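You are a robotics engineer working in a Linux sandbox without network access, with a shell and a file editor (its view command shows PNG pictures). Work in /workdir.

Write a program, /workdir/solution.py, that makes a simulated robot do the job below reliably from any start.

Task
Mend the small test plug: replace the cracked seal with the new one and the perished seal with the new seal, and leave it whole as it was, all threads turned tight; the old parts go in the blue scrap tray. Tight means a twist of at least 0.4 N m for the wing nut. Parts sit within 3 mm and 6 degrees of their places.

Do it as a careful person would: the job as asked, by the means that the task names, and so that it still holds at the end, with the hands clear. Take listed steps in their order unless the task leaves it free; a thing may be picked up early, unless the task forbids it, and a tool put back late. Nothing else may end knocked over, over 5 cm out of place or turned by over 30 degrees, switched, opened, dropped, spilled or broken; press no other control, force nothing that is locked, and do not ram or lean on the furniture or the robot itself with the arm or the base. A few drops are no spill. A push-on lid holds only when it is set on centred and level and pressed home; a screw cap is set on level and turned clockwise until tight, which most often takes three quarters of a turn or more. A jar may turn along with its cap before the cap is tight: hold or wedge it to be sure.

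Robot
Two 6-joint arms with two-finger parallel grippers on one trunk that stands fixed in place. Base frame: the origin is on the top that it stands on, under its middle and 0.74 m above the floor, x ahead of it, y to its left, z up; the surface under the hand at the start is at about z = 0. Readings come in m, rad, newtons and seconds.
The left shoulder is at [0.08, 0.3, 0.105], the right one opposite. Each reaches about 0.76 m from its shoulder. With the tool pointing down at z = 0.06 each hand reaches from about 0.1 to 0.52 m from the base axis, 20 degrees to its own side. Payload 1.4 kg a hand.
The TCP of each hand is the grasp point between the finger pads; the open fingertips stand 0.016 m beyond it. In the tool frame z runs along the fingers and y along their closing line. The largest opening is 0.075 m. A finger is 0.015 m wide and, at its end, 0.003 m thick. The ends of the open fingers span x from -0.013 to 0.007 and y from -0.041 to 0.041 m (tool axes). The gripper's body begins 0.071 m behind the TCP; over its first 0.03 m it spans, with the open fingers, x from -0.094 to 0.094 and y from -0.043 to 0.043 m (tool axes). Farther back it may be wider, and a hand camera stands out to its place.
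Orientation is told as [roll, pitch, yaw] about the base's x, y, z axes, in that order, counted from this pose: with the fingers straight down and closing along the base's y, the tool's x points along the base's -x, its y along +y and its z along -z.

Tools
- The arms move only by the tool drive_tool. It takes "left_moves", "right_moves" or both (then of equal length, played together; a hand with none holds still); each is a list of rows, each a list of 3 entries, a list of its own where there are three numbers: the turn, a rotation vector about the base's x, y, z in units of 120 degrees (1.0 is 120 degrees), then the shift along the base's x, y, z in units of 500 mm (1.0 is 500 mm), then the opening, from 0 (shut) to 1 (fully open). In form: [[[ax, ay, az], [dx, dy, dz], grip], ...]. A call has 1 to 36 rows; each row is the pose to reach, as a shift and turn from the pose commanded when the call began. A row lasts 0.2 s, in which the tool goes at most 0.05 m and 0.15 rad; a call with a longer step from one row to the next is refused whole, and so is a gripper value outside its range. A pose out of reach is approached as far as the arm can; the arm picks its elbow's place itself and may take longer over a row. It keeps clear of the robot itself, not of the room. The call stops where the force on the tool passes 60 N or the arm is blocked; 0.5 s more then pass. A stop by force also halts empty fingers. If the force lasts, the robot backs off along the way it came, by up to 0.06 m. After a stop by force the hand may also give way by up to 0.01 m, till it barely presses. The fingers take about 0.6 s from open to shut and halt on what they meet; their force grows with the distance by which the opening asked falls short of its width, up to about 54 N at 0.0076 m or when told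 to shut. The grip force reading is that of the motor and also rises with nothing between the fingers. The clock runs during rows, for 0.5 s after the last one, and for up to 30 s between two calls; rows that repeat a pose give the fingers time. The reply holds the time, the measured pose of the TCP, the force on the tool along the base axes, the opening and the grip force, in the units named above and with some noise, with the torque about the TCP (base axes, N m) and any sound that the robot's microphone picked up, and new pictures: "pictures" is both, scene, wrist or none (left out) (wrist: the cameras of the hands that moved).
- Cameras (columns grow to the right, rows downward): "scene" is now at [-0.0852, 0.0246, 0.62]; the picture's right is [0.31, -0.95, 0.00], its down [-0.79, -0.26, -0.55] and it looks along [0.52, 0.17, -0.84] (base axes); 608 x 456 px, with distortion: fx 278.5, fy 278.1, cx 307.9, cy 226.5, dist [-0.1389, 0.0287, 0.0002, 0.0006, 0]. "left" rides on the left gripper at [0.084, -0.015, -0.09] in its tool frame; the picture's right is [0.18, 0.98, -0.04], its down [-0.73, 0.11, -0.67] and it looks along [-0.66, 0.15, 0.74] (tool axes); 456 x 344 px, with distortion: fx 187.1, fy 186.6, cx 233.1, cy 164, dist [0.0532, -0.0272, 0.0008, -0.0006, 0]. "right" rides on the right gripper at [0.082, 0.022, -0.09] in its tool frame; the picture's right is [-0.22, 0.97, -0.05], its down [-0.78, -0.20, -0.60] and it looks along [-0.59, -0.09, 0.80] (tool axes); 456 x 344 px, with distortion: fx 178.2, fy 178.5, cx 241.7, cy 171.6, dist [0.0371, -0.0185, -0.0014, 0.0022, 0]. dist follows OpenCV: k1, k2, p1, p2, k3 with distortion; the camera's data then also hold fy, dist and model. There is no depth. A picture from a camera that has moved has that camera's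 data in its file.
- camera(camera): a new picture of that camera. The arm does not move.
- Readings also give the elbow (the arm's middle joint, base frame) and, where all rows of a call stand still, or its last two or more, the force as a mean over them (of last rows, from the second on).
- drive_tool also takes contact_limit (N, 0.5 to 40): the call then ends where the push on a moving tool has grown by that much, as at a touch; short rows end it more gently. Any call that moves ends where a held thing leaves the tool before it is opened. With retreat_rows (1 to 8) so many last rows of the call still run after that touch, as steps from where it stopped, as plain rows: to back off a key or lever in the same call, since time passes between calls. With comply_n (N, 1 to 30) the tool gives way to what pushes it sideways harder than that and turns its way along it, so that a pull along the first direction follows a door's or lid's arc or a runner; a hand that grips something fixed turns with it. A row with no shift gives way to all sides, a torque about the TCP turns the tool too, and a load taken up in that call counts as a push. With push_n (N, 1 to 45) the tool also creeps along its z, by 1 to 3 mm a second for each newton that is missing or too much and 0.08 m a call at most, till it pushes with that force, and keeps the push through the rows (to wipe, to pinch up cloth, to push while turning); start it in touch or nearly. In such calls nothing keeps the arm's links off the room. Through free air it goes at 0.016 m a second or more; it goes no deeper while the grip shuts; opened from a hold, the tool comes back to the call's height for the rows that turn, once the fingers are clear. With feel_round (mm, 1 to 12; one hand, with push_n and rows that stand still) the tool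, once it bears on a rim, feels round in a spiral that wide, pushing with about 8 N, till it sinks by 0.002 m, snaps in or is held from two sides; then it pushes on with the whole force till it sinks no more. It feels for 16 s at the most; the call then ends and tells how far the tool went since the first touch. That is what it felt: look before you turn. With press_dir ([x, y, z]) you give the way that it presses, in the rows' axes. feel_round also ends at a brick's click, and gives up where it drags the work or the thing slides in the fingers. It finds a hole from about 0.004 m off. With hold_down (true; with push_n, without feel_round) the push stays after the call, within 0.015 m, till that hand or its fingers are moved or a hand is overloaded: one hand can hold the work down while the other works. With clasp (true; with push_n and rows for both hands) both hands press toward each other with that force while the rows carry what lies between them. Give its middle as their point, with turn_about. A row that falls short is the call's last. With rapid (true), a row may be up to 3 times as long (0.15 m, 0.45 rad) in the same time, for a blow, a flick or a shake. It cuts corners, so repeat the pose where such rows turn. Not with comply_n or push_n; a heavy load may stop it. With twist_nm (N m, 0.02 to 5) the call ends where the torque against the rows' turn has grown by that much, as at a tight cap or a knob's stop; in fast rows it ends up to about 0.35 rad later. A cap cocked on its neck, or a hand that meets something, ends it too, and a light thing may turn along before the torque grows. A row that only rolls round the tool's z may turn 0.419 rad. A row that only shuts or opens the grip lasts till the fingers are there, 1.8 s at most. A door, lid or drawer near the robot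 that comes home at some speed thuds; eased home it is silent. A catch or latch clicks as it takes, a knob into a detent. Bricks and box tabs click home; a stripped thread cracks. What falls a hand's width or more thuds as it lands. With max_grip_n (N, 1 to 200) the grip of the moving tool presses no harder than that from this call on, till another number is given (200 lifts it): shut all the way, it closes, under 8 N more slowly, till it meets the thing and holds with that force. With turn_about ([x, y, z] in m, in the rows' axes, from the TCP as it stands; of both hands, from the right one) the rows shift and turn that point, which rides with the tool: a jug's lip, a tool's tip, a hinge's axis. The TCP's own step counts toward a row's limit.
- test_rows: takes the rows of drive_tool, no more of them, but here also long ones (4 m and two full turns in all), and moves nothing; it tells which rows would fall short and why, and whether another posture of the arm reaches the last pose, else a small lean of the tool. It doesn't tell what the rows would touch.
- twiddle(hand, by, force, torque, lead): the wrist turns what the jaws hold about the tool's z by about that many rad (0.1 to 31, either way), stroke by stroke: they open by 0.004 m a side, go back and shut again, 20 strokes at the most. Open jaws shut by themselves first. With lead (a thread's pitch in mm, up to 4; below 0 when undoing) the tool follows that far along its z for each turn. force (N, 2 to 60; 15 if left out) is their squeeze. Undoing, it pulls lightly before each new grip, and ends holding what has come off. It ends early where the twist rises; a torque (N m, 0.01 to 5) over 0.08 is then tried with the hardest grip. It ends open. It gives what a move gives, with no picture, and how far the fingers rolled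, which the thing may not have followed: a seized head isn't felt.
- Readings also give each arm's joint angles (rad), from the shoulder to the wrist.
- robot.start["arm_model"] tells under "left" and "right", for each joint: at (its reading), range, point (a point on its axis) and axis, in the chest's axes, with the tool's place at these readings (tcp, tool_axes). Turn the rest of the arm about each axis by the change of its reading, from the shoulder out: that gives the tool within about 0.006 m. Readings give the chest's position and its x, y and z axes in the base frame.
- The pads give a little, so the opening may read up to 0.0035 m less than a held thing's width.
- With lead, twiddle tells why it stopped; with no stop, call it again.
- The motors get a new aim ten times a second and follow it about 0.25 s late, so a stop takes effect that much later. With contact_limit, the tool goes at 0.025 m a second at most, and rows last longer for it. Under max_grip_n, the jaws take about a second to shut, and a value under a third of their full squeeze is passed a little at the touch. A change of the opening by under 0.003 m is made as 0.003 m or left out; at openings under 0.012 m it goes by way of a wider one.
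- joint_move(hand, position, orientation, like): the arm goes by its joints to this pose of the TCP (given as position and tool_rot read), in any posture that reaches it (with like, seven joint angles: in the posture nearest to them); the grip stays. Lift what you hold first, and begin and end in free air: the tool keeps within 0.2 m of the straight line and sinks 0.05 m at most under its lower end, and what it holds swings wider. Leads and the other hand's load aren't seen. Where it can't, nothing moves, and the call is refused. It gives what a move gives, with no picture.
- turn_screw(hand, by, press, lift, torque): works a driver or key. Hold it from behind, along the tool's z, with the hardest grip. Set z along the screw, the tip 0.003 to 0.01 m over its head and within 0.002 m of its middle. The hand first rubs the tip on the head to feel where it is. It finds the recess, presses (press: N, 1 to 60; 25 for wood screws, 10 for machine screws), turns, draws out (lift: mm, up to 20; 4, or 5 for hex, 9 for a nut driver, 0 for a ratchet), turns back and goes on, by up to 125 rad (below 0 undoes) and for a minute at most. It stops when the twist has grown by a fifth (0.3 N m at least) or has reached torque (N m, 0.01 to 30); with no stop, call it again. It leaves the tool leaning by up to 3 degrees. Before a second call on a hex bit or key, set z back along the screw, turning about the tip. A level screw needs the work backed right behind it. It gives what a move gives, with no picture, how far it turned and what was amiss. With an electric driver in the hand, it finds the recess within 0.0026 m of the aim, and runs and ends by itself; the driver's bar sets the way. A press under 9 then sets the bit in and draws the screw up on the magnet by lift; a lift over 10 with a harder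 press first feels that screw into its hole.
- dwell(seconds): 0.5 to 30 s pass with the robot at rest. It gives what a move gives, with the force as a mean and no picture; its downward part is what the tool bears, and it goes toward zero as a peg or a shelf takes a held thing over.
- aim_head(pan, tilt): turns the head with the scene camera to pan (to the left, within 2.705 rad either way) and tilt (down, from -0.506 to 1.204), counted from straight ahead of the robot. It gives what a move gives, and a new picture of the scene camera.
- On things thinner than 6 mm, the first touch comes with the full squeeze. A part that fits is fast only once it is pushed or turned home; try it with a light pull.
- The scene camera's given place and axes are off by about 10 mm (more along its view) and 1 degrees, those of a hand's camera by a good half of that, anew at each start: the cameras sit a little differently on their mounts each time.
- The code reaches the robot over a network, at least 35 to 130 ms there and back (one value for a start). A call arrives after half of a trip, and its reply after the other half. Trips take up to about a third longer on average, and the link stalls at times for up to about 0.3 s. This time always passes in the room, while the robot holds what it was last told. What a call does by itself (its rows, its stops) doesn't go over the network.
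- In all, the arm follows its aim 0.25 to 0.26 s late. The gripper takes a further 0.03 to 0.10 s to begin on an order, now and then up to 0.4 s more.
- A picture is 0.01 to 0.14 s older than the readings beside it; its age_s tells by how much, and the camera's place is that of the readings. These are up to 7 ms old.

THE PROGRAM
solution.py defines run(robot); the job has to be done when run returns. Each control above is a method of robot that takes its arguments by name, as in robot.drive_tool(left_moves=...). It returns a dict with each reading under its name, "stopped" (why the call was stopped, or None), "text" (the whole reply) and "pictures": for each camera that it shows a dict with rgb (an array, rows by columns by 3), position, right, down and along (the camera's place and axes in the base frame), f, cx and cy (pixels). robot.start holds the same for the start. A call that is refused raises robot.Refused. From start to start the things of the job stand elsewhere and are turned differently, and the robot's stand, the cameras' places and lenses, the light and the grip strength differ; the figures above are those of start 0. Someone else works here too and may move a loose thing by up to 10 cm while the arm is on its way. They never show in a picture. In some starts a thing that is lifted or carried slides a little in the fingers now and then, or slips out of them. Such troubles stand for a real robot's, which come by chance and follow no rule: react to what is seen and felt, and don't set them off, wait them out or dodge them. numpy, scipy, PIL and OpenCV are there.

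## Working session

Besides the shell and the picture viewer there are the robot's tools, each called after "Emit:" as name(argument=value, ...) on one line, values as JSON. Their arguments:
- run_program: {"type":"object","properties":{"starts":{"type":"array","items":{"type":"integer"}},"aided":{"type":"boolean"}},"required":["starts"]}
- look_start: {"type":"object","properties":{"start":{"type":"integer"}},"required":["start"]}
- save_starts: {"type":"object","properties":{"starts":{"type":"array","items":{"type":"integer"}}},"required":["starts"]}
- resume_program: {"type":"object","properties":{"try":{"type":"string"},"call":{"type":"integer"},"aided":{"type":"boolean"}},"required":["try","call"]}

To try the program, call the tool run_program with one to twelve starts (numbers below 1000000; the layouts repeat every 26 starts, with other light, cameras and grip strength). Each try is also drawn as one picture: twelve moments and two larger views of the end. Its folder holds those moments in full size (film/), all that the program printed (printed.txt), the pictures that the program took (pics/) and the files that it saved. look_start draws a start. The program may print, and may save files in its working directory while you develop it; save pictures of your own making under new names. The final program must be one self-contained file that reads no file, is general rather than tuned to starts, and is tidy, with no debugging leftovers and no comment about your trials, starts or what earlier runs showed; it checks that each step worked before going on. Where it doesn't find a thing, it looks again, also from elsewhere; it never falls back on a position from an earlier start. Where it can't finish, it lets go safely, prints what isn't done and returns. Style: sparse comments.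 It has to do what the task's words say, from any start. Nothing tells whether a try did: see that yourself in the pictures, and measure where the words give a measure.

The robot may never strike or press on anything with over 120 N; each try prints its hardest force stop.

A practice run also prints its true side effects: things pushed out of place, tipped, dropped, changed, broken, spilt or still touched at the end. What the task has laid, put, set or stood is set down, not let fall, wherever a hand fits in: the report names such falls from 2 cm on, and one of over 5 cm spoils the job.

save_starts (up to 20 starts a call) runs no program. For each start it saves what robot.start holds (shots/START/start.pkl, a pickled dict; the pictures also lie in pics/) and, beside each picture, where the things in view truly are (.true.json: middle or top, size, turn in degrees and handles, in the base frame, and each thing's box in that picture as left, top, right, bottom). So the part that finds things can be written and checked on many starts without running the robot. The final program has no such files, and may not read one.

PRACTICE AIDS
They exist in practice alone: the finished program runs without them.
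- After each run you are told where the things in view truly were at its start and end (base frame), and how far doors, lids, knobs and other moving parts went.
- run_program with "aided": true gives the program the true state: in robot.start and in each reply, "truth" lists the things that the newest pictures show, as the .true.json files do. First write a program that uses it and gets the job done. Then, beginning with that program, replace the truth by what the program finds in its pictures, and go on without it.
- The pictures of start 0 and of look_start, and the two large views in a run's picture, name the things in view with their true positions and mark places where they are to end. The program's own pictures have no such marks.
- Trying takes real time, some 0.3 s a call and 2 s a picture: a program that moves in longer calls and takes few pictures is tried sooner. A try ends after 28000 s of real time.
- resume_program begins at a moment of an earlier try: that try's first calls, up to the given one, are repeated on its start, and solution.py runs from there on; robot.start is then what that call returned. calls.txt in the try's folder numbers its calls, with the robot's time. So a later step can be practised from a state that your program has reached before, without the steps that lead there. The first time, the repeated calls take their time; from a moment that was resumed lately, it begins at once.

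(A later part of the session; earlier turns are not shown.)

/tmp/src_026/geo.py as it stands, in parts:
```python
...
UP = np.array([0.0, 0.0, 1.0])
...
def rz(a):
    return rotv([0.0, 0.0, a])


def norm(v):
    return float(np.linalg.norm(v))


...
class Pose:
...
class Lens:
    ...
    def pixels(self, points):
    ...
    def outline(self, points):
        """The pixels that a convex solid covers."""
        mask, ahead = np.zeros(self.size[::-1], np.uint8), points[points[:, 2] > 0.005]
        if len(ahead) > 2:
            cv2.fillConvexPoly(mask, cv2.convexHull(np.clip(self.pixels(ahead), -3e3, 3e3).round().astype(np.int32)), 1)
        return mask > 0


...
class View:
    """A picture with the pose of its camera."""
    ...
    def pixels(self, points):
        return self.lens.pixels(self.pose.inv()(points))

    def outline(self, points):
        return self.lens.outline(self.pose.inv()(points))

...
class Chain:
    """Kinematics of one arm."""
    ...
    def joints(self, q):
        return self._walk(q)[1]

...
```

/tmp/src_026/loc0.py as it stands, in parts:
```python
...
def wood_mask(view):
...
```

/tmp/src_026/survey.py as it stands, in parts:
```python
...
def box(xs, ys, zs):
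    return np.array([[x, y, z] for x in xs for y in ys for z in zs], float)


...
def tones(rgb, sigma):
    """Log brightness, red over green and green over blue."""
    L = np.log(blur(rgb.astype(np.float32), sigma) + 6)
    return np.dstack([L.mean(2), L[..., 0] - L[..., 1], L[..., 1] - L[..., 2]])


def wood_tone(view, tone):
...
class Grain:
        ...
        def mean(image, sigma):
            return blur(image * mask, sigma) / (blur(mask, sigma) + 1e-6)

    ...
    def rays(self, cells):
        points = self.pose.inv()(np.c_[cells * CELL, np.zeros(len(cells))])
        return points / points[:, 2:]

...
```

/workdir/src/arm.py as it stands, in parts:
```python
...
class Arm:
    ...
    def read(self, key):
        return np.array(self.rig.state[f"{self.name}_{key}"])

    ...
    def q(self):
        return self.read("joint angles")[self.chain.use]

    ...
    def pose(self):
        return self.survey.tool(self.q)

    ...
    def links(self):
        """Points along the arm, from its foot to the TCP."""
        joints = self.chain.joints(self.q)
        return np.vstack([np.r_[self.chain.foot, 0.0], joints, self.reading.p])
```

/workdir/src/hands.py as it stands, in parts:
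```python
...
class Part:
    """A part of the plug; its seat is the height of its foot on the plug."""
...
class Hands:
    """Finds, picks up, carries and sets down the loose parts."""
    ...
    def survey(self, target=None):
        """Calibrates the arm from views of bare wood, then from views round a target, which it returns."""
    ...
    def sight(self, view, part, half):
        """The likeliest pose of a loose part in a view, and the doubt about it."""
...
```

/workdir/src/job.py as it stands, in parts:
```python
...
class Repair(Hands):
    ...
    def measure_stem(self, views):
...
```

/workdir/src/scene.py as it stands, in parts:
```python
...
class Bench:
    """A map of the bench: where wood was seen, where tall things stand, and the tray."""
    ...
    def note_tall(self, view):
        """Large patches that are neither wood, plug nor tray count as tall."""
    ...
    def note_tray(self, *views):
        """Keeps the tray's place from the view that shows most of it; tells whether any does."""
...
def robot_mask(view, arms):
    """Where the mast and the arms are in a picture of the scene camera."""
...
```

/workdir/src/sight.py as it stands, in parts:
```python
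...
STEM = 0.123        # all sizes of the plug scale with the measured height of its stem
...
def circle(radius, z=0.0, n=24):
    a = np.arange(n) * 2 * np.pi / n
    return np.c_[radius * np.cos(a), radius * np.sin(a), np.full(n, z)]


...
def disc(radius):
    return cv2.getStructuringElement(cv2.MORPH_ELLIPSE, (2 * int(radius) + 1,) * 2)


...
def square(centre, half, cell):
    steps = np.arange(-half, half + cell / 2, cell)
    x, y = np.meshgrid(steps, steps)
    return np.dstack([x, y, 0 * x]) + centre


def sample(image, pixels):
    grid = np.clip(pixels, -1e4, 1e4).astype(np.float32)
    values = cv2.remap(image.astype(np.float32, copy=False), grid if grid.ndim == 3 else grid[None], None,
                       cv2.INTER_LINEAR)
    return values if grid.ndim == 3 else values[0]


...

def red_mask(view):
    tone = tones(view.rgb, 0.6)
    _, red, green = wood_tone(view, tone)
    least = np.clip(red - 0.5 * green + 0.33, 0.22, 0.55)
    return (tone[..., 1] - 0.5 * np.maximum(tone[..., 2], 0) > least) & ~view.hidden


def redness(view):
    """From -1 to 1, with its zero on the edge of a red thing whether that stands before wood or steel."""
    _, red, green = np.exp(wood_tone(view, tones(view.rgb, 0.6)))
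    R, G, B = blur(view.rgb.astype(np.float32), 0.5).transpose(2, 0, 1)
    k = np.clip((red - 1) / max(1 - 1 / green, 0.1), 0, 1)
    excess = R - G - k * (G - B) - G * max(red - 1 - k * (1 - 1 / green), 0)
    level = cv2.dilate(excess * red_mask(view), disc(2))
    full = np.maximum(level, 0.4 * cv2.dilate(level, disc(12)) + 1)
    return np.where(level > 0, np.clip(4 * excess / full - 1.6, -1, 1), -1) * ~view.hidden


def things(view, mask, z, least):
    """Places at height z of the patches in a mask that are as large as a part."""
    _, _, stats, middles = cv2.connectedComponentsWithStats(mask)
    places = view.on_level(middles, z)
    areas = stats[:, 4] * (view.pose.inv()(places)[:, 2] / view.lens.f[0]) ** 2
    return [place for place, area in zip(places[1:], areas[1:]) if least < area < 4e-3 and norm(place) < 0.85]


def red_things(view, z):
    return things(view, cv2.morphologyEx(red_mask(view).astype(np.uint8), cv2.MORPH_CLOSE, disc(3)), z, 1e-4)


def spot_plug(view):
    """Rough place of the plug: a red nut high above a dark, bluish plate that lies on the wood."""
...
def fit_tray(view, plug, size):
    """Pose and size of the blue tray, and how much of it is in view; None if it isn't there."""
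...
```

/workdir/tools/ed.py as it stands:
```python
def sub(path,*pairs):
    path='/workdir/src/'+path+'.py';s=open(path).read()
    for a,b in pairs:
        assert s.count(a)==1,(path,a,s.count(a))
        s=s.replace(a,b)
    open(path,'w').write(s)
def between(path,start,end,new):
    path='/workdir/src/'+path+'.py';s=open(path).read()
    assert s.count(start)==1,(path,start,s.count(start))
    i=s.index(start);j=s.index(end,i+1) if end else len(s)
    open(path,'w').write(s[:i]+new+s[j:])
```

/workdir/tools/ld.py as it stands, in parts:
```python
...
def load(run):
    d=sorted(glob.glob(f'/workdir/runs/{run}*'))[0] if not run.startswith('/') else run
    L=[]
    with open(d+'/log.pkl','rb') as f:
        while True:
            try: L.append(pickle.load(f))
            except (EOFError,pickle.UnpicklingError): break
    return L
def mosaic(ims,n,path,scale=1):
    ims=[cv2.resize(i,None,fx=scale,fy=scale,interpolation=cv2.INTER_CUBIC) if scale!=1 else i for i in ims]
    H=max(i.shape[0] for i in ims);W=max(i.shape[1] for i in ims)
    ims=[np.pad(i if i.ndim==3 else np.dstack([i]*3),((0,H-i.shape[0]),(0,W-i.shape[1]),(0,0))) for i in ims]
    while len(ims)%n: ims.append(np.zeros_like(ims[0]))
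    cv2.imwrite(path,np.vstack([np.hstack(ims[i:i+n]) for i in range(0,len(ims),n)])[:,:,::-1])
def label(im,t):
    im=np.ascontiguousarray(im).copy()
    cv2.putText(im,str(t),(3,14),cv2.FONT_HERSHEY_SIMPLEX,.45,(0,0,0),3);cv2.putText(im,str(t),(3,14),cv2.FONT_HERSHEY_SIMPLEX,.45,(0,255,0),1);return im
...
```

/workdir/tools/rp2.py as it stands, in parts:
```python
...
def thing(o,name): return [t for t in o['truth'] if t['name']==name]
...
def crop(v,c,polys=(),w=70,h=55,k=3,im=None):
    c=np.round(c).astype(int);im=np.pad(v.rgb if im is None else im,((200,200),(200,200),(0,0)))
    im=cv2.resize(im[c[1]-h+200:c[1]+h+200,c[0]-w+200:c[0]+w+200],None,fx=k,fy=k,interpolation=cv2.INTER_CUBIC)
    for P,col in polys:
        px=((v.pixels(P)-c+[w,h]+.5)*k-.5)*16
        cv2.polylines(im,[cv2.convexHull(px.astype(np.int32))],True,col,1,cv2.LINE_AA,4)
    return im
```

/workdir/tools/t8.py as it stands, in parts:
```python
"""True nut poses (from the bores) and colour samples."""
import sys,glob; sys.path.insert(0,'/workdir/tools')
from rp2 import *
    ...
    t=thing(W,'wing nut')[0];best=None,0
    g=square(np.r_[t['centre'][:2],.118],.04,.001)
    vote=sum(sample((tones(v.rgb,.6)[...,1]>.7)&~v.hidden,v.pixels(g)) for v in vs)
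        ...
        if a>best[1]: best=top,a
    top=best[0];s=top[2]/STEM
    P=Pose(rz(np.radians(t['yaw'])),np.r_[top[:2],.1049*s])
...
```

View /workdir/view/a.png

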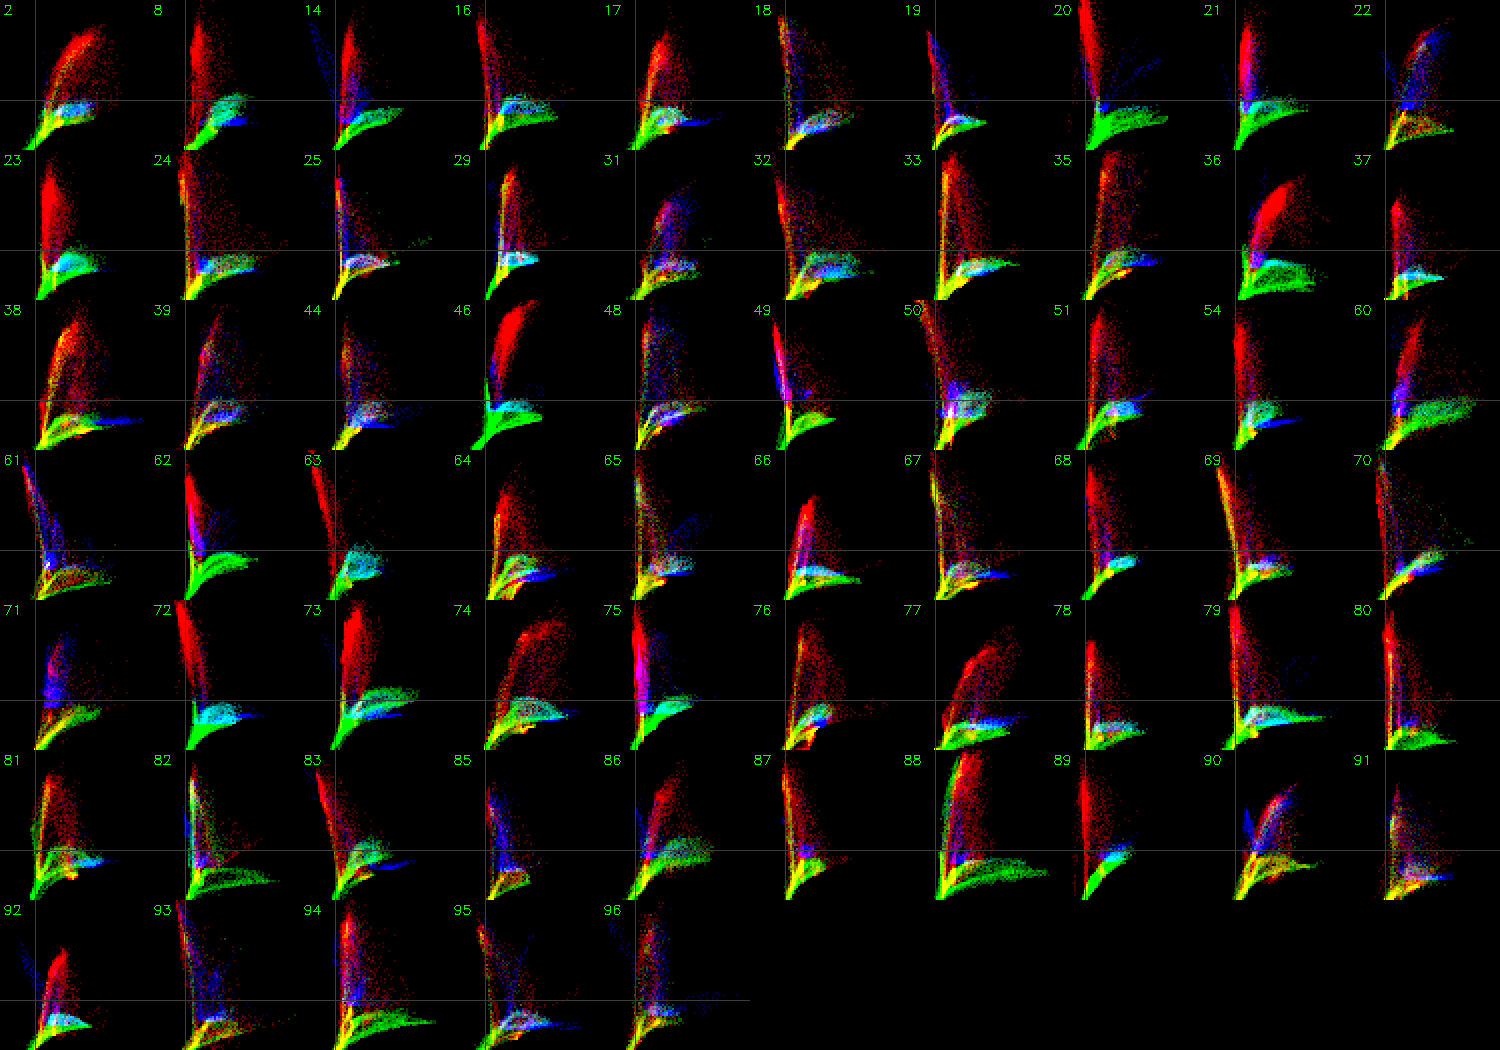

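```bash
cd /workdir && python3 - <<'EOF'
import sys; sys.path.insert(0,'/workdir/tools')
from ed import *
between('sight','def red_mask','def redness','''def red_mask(view):
    tone = tones(view.rgb, 0.6)
    _, red, green = wood_tone(view, tone)
    least = np.clip(red - 0.2 * green + 0.27, 0.38, 0.6)
    return (tone[..., 1] - 0.2 * np.maximum(tone[..., 2], 0) > least) & ~view.hidden


''')
s=open('tools/t8.py').read()
a=s.index("    g=square(");b=s.index("    top=best[0]")
s=s[:a]+'''    R=Repair.__new__(Repair);R.bench=Bench();R.bench.plug=np.r_[t['centre'][:2],STEM]
    builtins.dbg=lambda *a: print(n,f"{a[1][1]:.1f}/{a[3]:.2f}",end='  ')
    best=R.measure_stem(vs),6
    if best[0] is None: continue
'''+s[b:]
open('tools/t8.py','w').write(s)
EOF
python3 tools/t8.py; cat > tools/t9.py <<'EOF'
import pickle,numpy as np,itertools
D=pickle.load(open('/tmp/nutcol.pkl','rb'))
res=[]
for a,k,c,lo in itertools.product((0,.1,.2,.3,.5),(.5,.75,1),np.arange(.15,.5,.03),(0,.3,.36,.42)):
    rec,fs,fb=[],[],[]
    for n,d in D.items():
        th=max(k*(d['w'][1]-a*d['w'][2])+c,lo)
        f=lambda X:(X[::3,1]-a*np.maximum(X[::3,2],0)>th).sum()*3
        rec.append(f(d['N'])/len(d['N']));fs.append(f(d['St'])/len(d['N']));fb.append(f(d['Bg'])/len(d['N']))
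    rec,fs,fb=map(np.array,(rec,fs,fb));loss=1-rec+fs+fb
    res.append((np.sort(loss)[-6:].mean(),a,k,round(c,2),lo,loss.mean(),rec.min(),fs.max(),fb.max()))
res.sort()
for a in (0,.1,.2,.3,.5):
    for r in [r for r in res if r[1]==a][:3]: print(np.round(r,2))
EOF
echo; python3 tools/t9.py
```

```text
2 5.9/0.63  8 5.8/0.60  14 5.8/0.73  16 5.7/0.66  17 5.7/0.59  18 5.0/0.61  19 5.8/0.75  20 5.9/0.68  21 5.9/0.74  22 5.8/0.50  23 5.8/0.71  24 5.8/0.72  25 5.5/0.67  29 5.7/0.70  31 5.7/0.70  32 5.6/0.66  33 6.0/0.69  35 5.4/0.71  36 5.7/0.57  37 5.8/0.69  38 5.7/0.80  39 5.8/0.63  44 5.7/0.72  46 5.8/0.62  48 5.8/0.59  49 5.7/0.75  50 5.7/0.69  51 5.5/0.59  54 5.7/0.61  60 5.8/0.45  61 5.9/0.69  62 5.7/0.62  63 5.9/0.61  64 5.8/0.76  65 5.8/0.65  66 5.7/0.81  67 5.6/0.71  68 5.7/0.73  69 5.6/0.54  70 5.7/0.69  71 5.7/0.29  72 5.7/0.64  73 5.8/0.63  74 5.7/0.53  75 5.8/0.73  76 5.6/0.71  77 5.9/0.57  78 5.7/0.86  79 5.8/0.57  80 5.8/0.64  81 5.7/0.52  82 5.7/0.59  83 5.8/0.58  85 5.7/0.57  86 5.7/0.39  87 5.8/0.60  88 5.9/0.58  89 5.8/0.63  90 5.5/0.65  91 5.7/0.59  92 5.8/0.75  93 5.8/0.61  94 5.7/0.65  95 5.8/0.56  96 5.8/0.65  Traceback (most recent call last):
  File "/workdir/tools/t9.py", line 2, in <module>
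    D=pickle.load(open('/tmp/nutcol.pkl','rb'))
ModuleNotFoundError: No module named 'geo'
```

```bash
cd /workdir && PYTHONPATH=src python3 tools/t9.py
```

```text
Traceback (most recent call last):
  File "/workdir/tools/t9.py", line 2, in <module>
    D=pickle.load(open('/tmp/nutcol.pkl','rb'))
  File "/workdir/src/geo.py", line 1, in <module>
    import cv2
ModuleNotFoundError: No module named 'cv2'
```

```bash
cd /workdir && sed -i '1i import sys;sys.path.insert(0,"/workdir/src")' tools/t9.py && python3 tools/t9.py
```

```text
[0.3  0.   0.5  0.48 0.   0.13 0.71 0.02 0.24]
[0.3  0.   0.5  0.48 0.3  0.13 0.71 0.02 0.24]
[0.3  0.   0.5  0.48 0.36 0.13 0.71 0.02 0.24]
[0.3  0.1  0.5  0.45 0.   0.12 0.71 0.03 0.25]
[0.3  0.1  0.5  0.45 0.3  0.12 0.71 0.03 0.25]
[0.3  0.1  0.5  0.45 0.36 0.12 0.71 0.03 0.25]
[0.3  0.2  0.5  0.42 0.   0.12 0.71 0.04 0.25]
[0.3  0.2  0.5  0.42 0.3  0.12 0.71 0.04 0.25]
[0.3  0.2  0.5  0.42 0.36 0.12 0.71 0.04 0.25]
[0.31 0.3  0.5  0.42 0.   0.12 0.69 0.05 0.25]
[0.31 0.3  0.5  0.42 0.3  0.12 0.69 0.05 0.25]
[0.31 0.3  0.5  0.42 0.36 0.12 0.69 0.05 0.25]
[0.35 0.5  0.5  0.36 0.   0.12 0.63 0.14 0.26]
[0.35 0.5  0.5  0.39 0.   0.12 0.52 0.09 0.25]
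[0.35 0.5  0.5  0.36 0.3  0.12 0.63 0.12 0.26]
```

```bash
cd /workdir && python3 - <<'EOF'
import sys; sys.path.insert(0,'/workdir/tools')
from ed import *
between('sight','def red_mask','def redness','''def red_mask(view, least=0.39):
    tone = tones(view.rgb, 0.6)
    _, red, green = wood_tone(view, tone)
    return (tone[..., 1] - 0.2 * np.maximum(tone[..., 2], 0) > least + 0.5 * red - 0.1 * green) & ~view.hidden


''')
EOF
cat > tools/t10.py <<'EOF'
import sys,glob; sys.path.insert(0,'/workdir/tools')
from rp2 import *
builtins.dbg=lambda *a: None
ims=[]
for n in map(int,sys.argv[1:]):
    W=pickle.load(open(f'/tmp/ws/{n}.pkl','rb'));C=pickle.load(open('/tmp/nutcol.pkl','rb'))[n]
    for v in [W['survey'][0],W['survey'][2],W['survey'][5]]+(W['nut'][1:2] or W['survey'][3:4]):
        c=v.pixels(C['top']);w=70 if v in W['nut'] else 35
        ims.append(label(crop(v,c,w=w,h=w,k=90/w),n))
        r=redness(v);ims.append(crop(v,c,w=w,h=w,k=90/w,im=np.dstack([(r+1)*127,red_mask(v)*120,red_mask(v)*120]).astype(np.uint8)))
mosaic(ims,8,'/workdir/view/a.png')
EOF
python3 tools/t10.py 71 86 60 90 22
cat > tools/t11.py <<'EOF'
"""Start-up perception on the scene pictures of all saved starts."""
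import sys,glob; sys.path.insert(0,'/workdir/tools')
from rp2 import *
builtins.dbg=lambda *a: None
def scene_of(s):
    v=View(s['pictures']['scene']);links=[]
    for h in('left','right'):
        c=Chain(s['arm_model'][h],np.array(s['chest position'])*UP)
        links.append(np.vstack([np.r_[c.foot,0],c.joints(np.array(s[h+'_joint angles'])[c.use]),s[h+'_position']]))
    v.hidden=robot_mask(v,links);return v
if __name__=='__main__':
  D=pickle.load(open('/tmp/starts.pkl','rb'));E=[]
  for n in sorted(D):
    s=D[n];v=scene_of(s);t=np.array(thing(s,'wing nut')[0]['centre'])
    if sample(v.hidden,v.pixels(np.array([t,t*[1,1,0]]))).any(): print(n,'hidden',end='; ');continue
    p=spot_plug(v)
    e=9 if p is None else norm((p-t)[:2]);E.append(e)
    if e>.045: print('\n',n,'BAD',p,t)
  print('\n',len(E),np.percentile(E,[50,90,97]))
EOF
python3 tools/t11.py
```

```text
 84 BAD [0.33 0.15 0.12] [0.37 0.17 0.12]

 1027 BAD None [0.36 0.21 0.11]

 1047 BAD [ 0.34 -0.04  0.12] [ 0.38 -0.05  0.1 ]

 1048 BAD None [ 0.34 -0.06  0.11]

 184 [0.02 0.03 0.04]
```

View /workdir/view/a.png

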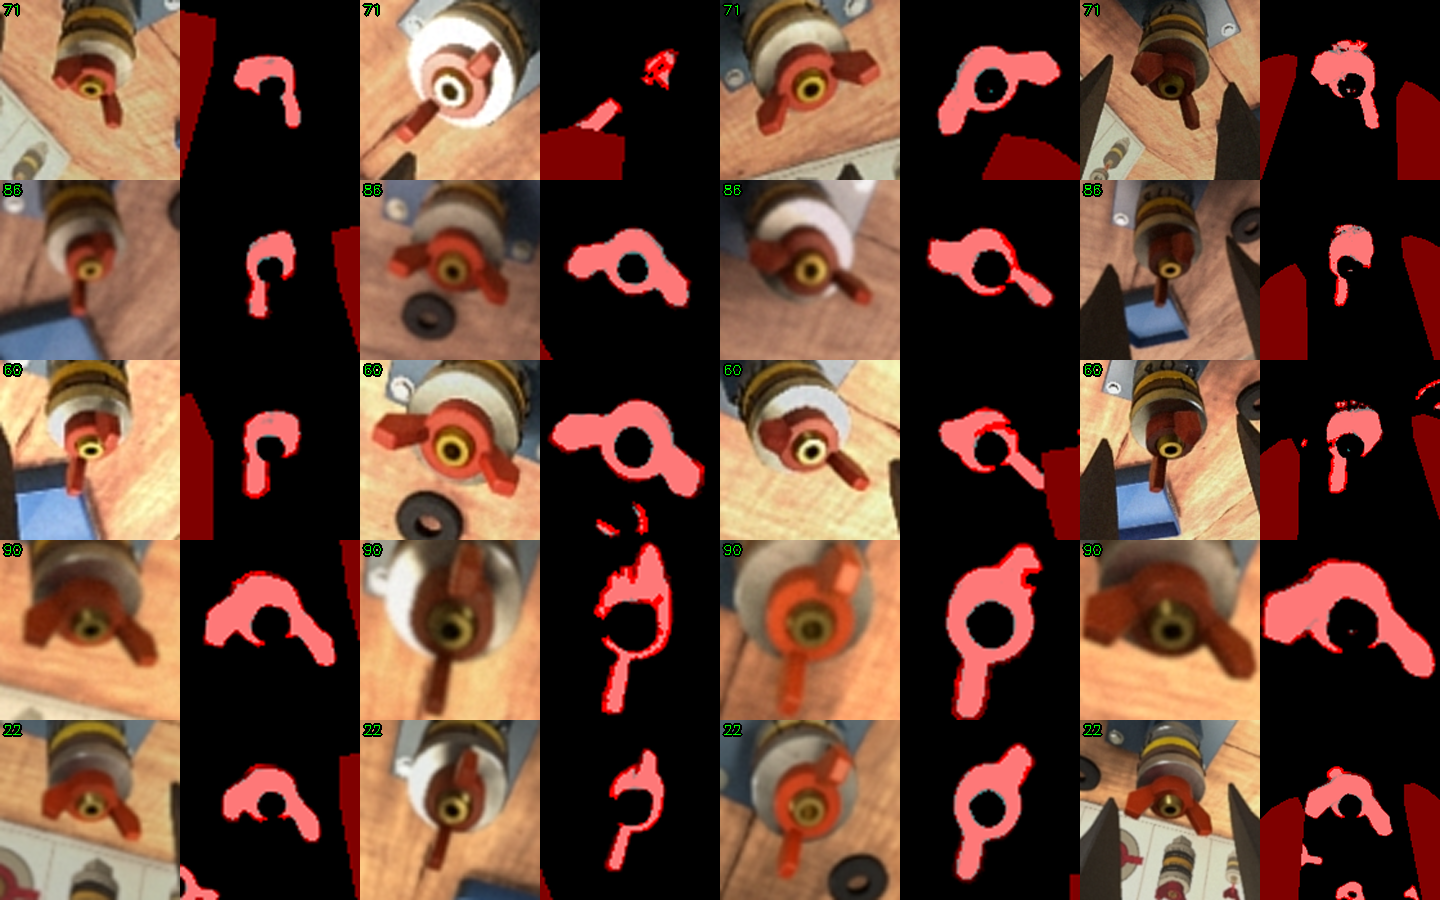

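```bash
cd /workdir && cat > /tmp/v2.py <<'EOF'
import sys,glob; sys.path.insert(0,'/workdir/tools')
from t11 import *
D=pickle.load(open('/tmp/starts.pkl','rb'));rows=[]
for n in sorted(D):
    s=D[n];view=scene_of(s);t=np.array(thing(s,'wing nut')[0]['centre'])
    tone, wood = tones(view.rgb, 0.8), wood_mask(view)
    light, red, green = wood_tone(view, tone)
    plate = (tone[..., 1] + tone[..., 2] < min(0.12, red + green - 0.45)) & (tone[..., 0] < light + 0.1) & ~view.hidden
    row=[n]
    for least in(.39,.3,.22):
        T=F=0
        for top in things(view, cv2.morphologyEx(red_mask(view,least).astype(np.uint8), cv2.MORPH_CLOSE, disc(3)), STEM, 1e-4):
            foot=top*[1,1,0]
            sc=sample(plate, view.pixels(foot + circle(0.04))).mean()*sample(wood, view.pixels(foot + circle(0.105))).mean()
            if norm((top-t)[:2])<.055: T=max(T,sc+1e-3)
            else: F=max(F,sc)
        row+=[T,F]
    rows.append(row)
R=np.array(rows)
print(R[np.argsort(R[:,1])[:12]]);print(R[np.argsort(-R[:,2::2].max(1))[:6]])
mosaic([label(D[n]['pictures']['scene']['rgb'],n) for n in R[np.argsort(R[:,1])[:4],0].astype(int)],2,'/workdir/view/a.png')
EOF
python3 /tmp/v2.py
```

```text
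[[1048.      0.06    0.      0.09    0.      0.25    0.  ]
 [1027.      0.1     0.      0.1     0.      0.14    0.  ]
 [  86.      0.15    0.      0.17    0.      0.22    0.  ]
 [1004.      0.16    0.      0.16    0.24    0.      0.09]
 [1022.      0.24    0.      0.3     0.      0.2     0.  ]
 [1074.      0.25    0.      0.42    0.      0.44    0.  ]
 [1097.      0.26    0.      0.26    0.      0.      0.03]
 [  60.      0.29    0.      0.29    0.      0.47    0.01]
 [1039.      0.33    0.      0.34    0.      0.3     0.  ]
 [  77.      0.36    0.      0.47    0.      0.47    0.  ]
 [  39.      0.36    0.      0.39    0.      0.33    0.  ]
 [  74.      0.39    0.      0.39    0.      0.38    0.  ]]
[[1008.      0.66    0.      0.67    0.      0.56    0.63]
 [1067.      0.69    0.      0.69    0.      0.69    0.38]
 [1059.      0.58    0.      0.58    0.      0.58    0.34]
 [  30.      0.52    0.      0.52    0.33    0.52    0.31]
 [  72.      0.69    0.      0.69    0.      0.69    0.33]
 [1069.      0.54    0.      0.54    0.      0.54    0.32]]
```

View /workdir/view/a.png

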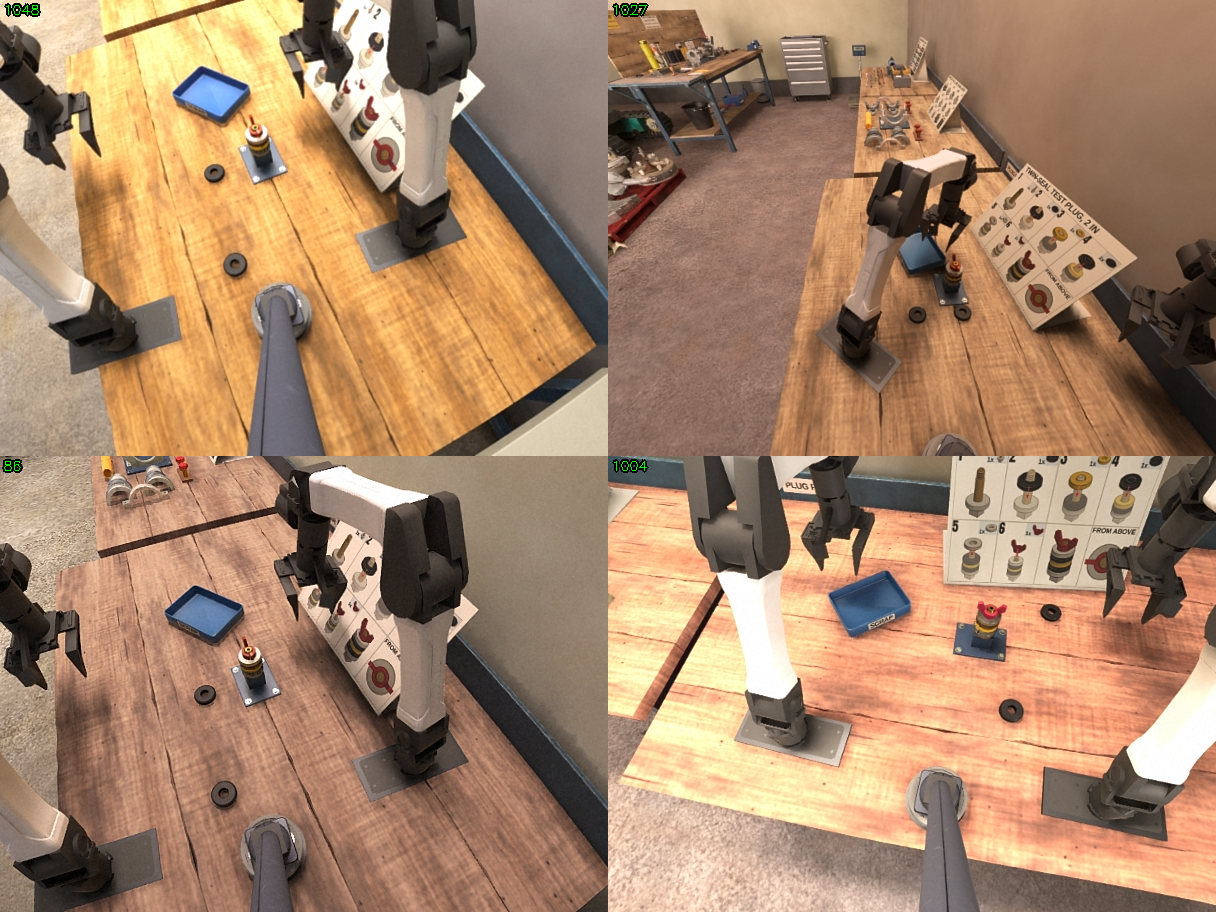

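```bash
cd /workdir && python3 - <<'EOF'
import sys; sys.path.insert(0,'/workdir/tools')
from ed import *
sub('sight',('''    light, red, green = wood_tone(view, tone)
    plate = (tone[..., 1] + tone[..., 2] < min(0.12, red + green - 0.45)) & (tone[..., 0] < light + 0.1) & ~view.hidden
    best, found = 0.15, None''','''    light, red, green = wood_tone(view, tone)
    plate = (tone[..., 1] + tone[..., 2] < 0.6 * (red + green) - 0.2) & (tone[..., 0] < light + 0.3) & ~view.hidden
    best, found = 0.1, None'''),
('def red_mask(view, least=0.39):','def red_mask(view):'),('> least + 0.5 * red','> 0.39 + 0.5 * red'))
EOF
cat > tools/t12.py <<'EOF'
import sys,glob; sys.path.insert(0,'/workdir/tools')
from t11 import *
from multiprocessing import Pool
D=pickle.load(open('/tmp/starts.pkl','rb'))
def one(n):
    s=D[n];view=scene_of(s);t=np.array(thing(s,'wing nut')[0]['centre'])
    tone, wood = tones(view.rgb, 0.8), wood_mask(view)
    light, red, green = wood_tone(view, tone)
    plate = (tone[..., 1] + tone[..., 2] < 0.6 * (red + green) - 0.2) & (tone[..., 0] < light + 0.3) & ~view.hidden
    T=F=0
    for top in red_things(view,STEM):
        foot=top*[1,1,0]
        sc=sample(plate, view.pixels(foot + circle(0.04))).mean()*sample(wood, view.pixels(foot + circle(0.105))).mean()
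        if norm((top-t)[:2])<.055: T=max(T,sc+1e-3)
        else: F=max(F,sc)
    p=spot_plug(view)
    if p is None: return [n,T,F,0,9,9,9,9,9]
    view.pose.p+=np.r_[t[:2],STEM]-p
    H=Hands.__new__(Hands);b=H.bench=Bench();b.plug=np.r_[t[:2],STEM];H.parts=[];H.empty_places=[];H.scale=1;H.arms=[]
    for h in('left','right'):
        a=Arm.__new__(Arm);a.chain=Chain(s['arm_model'][h],np.array(s['chest position'])*UP);H.arms.append(a)
    b.note_tray(view);b.note_tall(view)
    tr=[x for x in thing(s,'blue scrap tray') if 'centre' in x]
    te=-1 if not tr or sample(view.hidden,view.pixels(np.array([tr[0]['centre']])))[0]>0 and b.tray is None else 9 if b.tray is None else norm(b.tray.p[:2]-tr[0]['centre'][:2])
    ring=np.vstack([t*[1,1,0]+circle(r) for r in(.1,.12,.14)]);ring=ring[sample(view.hidden,view.pixels(ring))==0]
    row=[n,T,F,sample(wood,view.pixels(ring)).mean(),te]
    for k in range(2):
        part=Part('s','new seal',.06,1,False);pose,doubt=H.sight(view,part,.5);part.pose=pose;H.parts.append(part)
        row+=[doubt,min([norm(pose.p[:2]-x['centre'][:2]) for x in thing(s,'new seal')]+[9]) if pose else 9]
    return row
R=np.array(Pool(2).map(one,sorted(D)));np.save('/tmp/t12.npy',R)
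print('plug',R[np.argsort(R[:,1]-R[:,2])[:4],:3],'false',R[:,2].max())
print('wood',R[np.argsort(R[:,3])[:8]][:,[0,3]].tolist())
print('tray',R[R[:,4]>.03][:,[0,4]].round(2).tolist(),(R[:,4]<0).sum())
for k in(5,7):
    print('wrong seal',R[(R[:,k]<.24)&(R[:,k+1]>.03)][:,[0,k,k+1]].round(2).tolist(),'unsure',(R[:,k]>=.12).sum())
EOF
time python3 tools/t12.py
```

```text
plug [[1004.      0.17    0.  ]
 [1048.      0.34    0.15]
 [1097.      0.29    0.1 ]
 [  91.      0.45    0.25]] false 0.2855258584022522
wood [[1004.0, 0.3299967348575592], [1097.0, 0.4956597089767456], [78.0, 0.6428493857383728], [0.0, 0.6480034589767456], [1092.0, 0.6500380039215088], [26.0, 0.6510416865348816], [91.0, 0.6542561650276184], [1040.0, 0.6610243320465088]]
tray [[60.0, 9.0], [84.0, 0.03], [1006.0, 0.71], [1022.0, 0.04], [1084.0, 0.72], [1087.0, 0.84]] 11
wrong seal [[1044.0, 0.0, 0.03]] unsure 0
wrong seal [[4.0, 0.22, 0.21], [46.0, 0.17, 0.21], [1004.0, 0.2, 0.25], [1008.0, 0.24, 0.19], [1070.0, 0.19, 0.23]] unsure 17
real	0m57.469s
user	1m48.590s
sys	0m3.338s
```

```bash
cd /workdir && cat > /tmp/v3.py <<'EOF'
import sys,glob; sys.path.insert(0,'/workdir/tools')
from t11 import *
D=pickle.load(open('/tmp/starts.pkl','rb'));ims=[]
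for n in map(int,sys.argv[1:]):
    s=D[n];view=scene_of(s);t=np.array(thing(s,'wing nut')[0]['centre'])
    f=fit_tray(view,np.r_[t[:2],STEM],np.array([.163,.118]));im=view.rgb.copy()
    print(n,wood_tone(view,tones(view.rgb,1.2)),f and (f[0].p,f[1:]))
    for m,c in((wood_mask(view),(0,255,0)),(view.hidden,(255,0,255)))+(((view.outline(f[0](box((-.5,.5),(-.5,.5),(0,1))*[*f[1],.03])),(255,0,0)),) if f else ()):
        cv2.drawContours(im,cv2.findContours(m.astype(np.uint8),cv2.RETR_LIST,cv2.CHAIN_APPROX_NONE)[0],-1,c,1)
    ims.append(label(im,n))
mosaic(ims,3,'/workdir/view/a.png',.9)
EOF
python3 /tmp/v3.py 1004 1097 60 1006 1084 1087
```

```text
1004 [5.25 0.22 0.26] (array([0.39, 0.23, 0.  ]), (array([0.15, 0.12]), 1.0))
1097 [5.16 0.19 0.67] (array([0.51, 0.35, 0.  ]), (array([0.16, 0.11]), 0.808859))
60 [5.25 0.25 0.22] None
1006 [5.01 0.37 0.2 ] (array([ 0.47, -0.38,  0.  ]), (array([0.16, 0.12]), 0.6756486))
1084 [4.69 0.27 0.64] (array([ 0.43, -0.41,  0.  ]), (array([0.18, 0.11]), 0.6011044))
1087 [4.89 0.11 0.77] (array([ 0.33, -0.41,  0.  ]), (array([0.16, 0.12]), 0.5038098))
```

View /workdir/view/a.png

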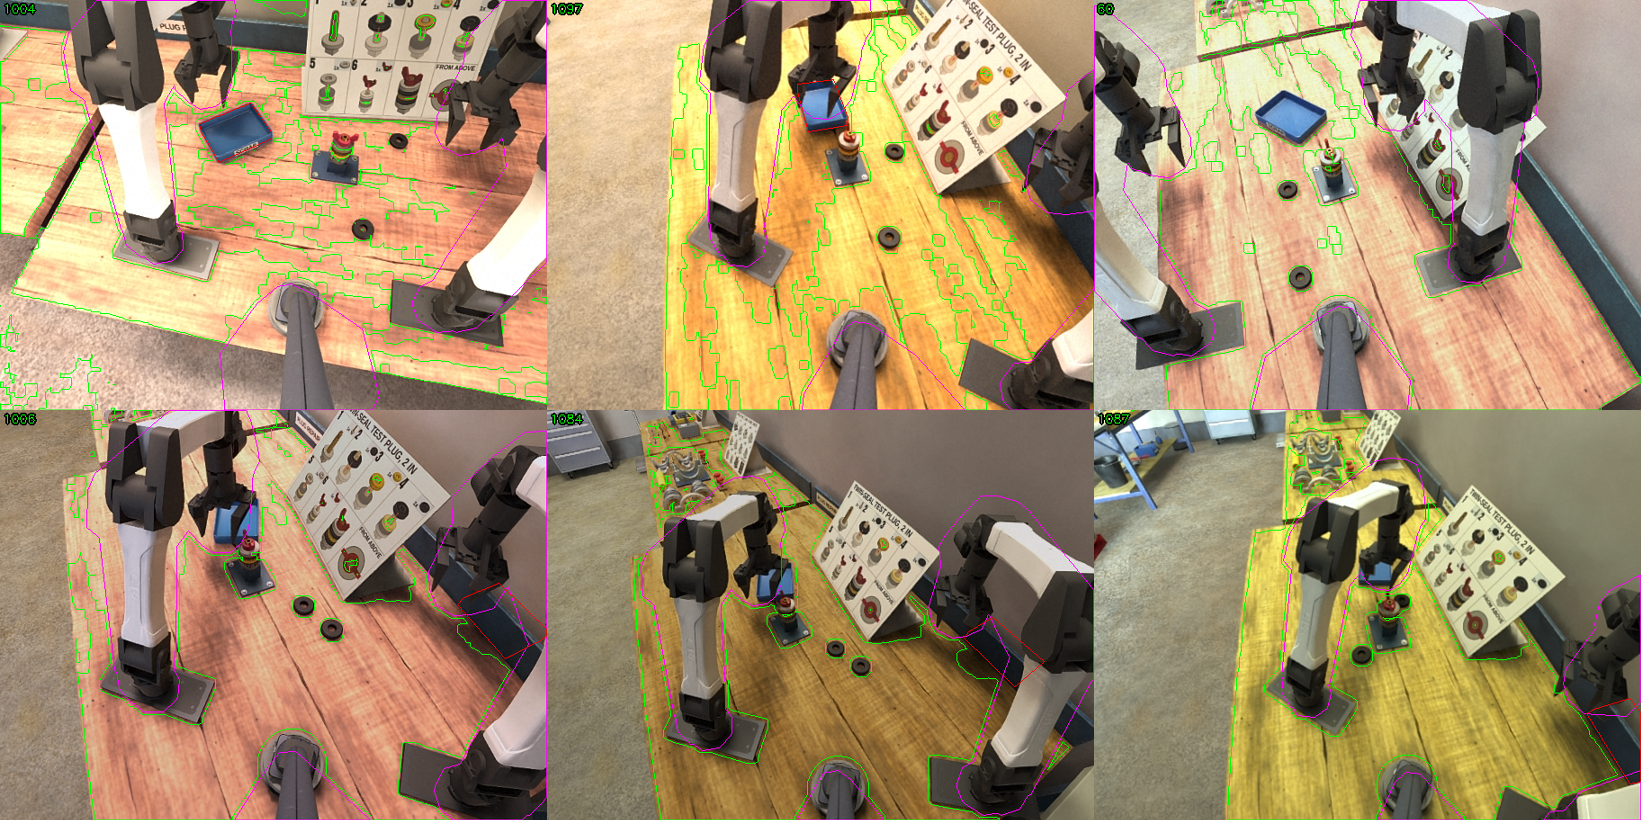

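```bash
cd /workdir && cat > tools/t13.py <<'EOF'
"""Wood mask: coverage of the true bench and false wood on the leaflet, old against new."""
import sys,glob; sys.path.insert(0,'/workdir/tools')
from t11 import *
import survey as new, importlib.util
spec=importlib.util.spec_from_file_location('old','/tmp/src_026/survey.py');old=importlib.util.module_from_spec(spec);spec.loader.exec_module(old)
D=pickle.load(open('/tmp/starts.pkl','rb'))
def rate(v,s):
    t=np.array(thing(s,'wing nut')[0]['centre'])
    ring=np.vstack([t*[1,1,0]+circle(r,n=60) for r in(.1,.12,.14)]);ring=ring[sample(~v.hidden,v.pixels(ring))==1]
    l=thing(s,'leaflet');board=np.zeros((0,3))
    if l:
        l=l[0];w,d,hh=l['size'];T=Pose(rz(np.radians(l['yaw'])),[*l['centre'][:2],0]);u,q=np.meshgrid(np.linspace(-.42,.42,30),np.linspace(.15,.85,20))
        board=T(np.c_[u.ravel()*w,-d/2+0.42*hh*q.ravel(),hh*q.ravel()]);board=board[sample(~v.hidden,v.pixels(board))==1]
    out=[]
    for m in(old,new):
        v.wood=None;w=m.wood_mask(v)
        out+=[sample(w,v.pixels(ring)).mean() if len(ring) else np.nan,sample(w,v.pixels(board)).mean() if len(board)>20 else 0]
    return out
R=np.array([[n]+rate(scene_of(D[n]),D[n]) for n in sorted(D)])
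Q=[]
for f in glob.glob('/tmp/ws/*.pkl'):
    W=pickle.load(open(f,'rb'));Q.append([int(f[8:-4]),*np.nanmean([rate(v,W) for v in W['survey']],0)])
for X in(R,np.array(Q)):
    print('mean',X[:,1:].mean(0));print(X[np.argsort(np.minimum(X[:,1],X[:,3]))[:5]]);print(X[np.argsort(-np.maximum(X[:,2],X[:,4]))[:7]])
EOF
python3 - <<'EOF'
import sys; sys.path.insert(0,'/workdir/tools')
from ed import *
between('survey','def wood_tone','def wood_mask','''def wood_tone(view, tone):
    v, u = np.mgrid[0:tone.shape[0]:4, 0:tone.shape[1]:4]
    d = view.lens.rays(np.dstack([u, v])) @ view.pose.R.T
    sample = tone[v, u]
    below = (d[..., 2] < -0.65 * np.linalg.norm(d, axis=2)) & ~view.hidden[v, u]
    warm = below & (sample[..., 1] + sample[..., 2] > 0.2)
    if warm.sum() < 50:
        return np.median(sample, (0, 1))
    usual = np.median(sample[warm], 0)
    unclipped = warm & (view.rgb[v, u, 0] < 250) & (sample[..., 1] + sample[..., 2] > 0.7 * usual[1:].sum())
    return np.median(sample[unclipped], 0) if unclipped.sum() > 0.15 * warm.sum() else usual


''')
EOF
python3 tools/t13.py
```

```text
mean [0.84 0.03 0.85 0.03]
[[1004.      0.32    0.04    0.94    0.02]
 [1097.      0.5     0.01    0.79    0.01]
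 [  91.      0.62    0.      0.61    0.  ]
 [1001.      0.64    0.01    0.64    0.01]
 [  65.      0.64    0.01    0.64    0.01]]
[[1019.      0.86    0.74    0.87    0.63]
 [1077.      0.81    0.55    0.81    0.4 ]
 [1053.      0.67    0.22    0.67    0.23]
 [  88.      0.68    0.22    0.83    0.17]
 [  75.      0.87    0.2     0.87    0.12]
 [1012.      0.86    0.16    0.87    0.12]
 [  46.      0.87    0.13    0.87    0.12]]
mean [0.82 0.02 0.82 0.02]
[[95.    0.58  0.01  0.55  0.01]
 [64.    0.7   0.01  0.64  0.01]
 [78.    0.64  0.02  0.64  0.02]
 [17.    0.69  0.01  0.69  0.01]
 [88.    0.71  0.02  0.71  0.02]]
[[75.    0.84  0.14  0.85  0.12]
 [46.    0.78  0.05  0.78  0.04]
 [50.    0.8   0.05  0.86  0.02]
 [62.    0.74  0.03  0.74  0.03]
 [86.    0.88  0.03  0.88  0.03]
 [82.    0.89  0.03  0.9   0.03]
 [21.    0.79  0.03  0.79  0.02]]
```

```bash
cd /workdir && python3 /tmp/v3.py 1019 1077 1053 88 1004 1097
```

```text
1019 [5.13 0.35 0.12] (array([0.52, 0.33, 0.  ]), (array([0.17, 0.11]), 0.77899545))
1077 [5.08 0.29 0.23] (array([0.45, 0.37, 0.  ]), (array([0.16, 0.12]), 0.9147618))
1053 [5.17 0.3  0.07] (array([0.41, 0.36, 0.  ]), (array([0.16, 0.12]), 0.8394459))
88 [5.   0.42 0.37] (array([0.28, 0.34, 0.  ]), (array([0.16, 0.11]), 0.78825474))
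1004 [5.09 0.41 0.25] (array([0.39, 0.23, 0.  ]), (array([0.15, 0.12]), 1.0))
1097 [4.94 0.39 0.71] (array([0.51, 0.35, 0.  ]), (array([0.16, 0.11]), 0.8324894))
```

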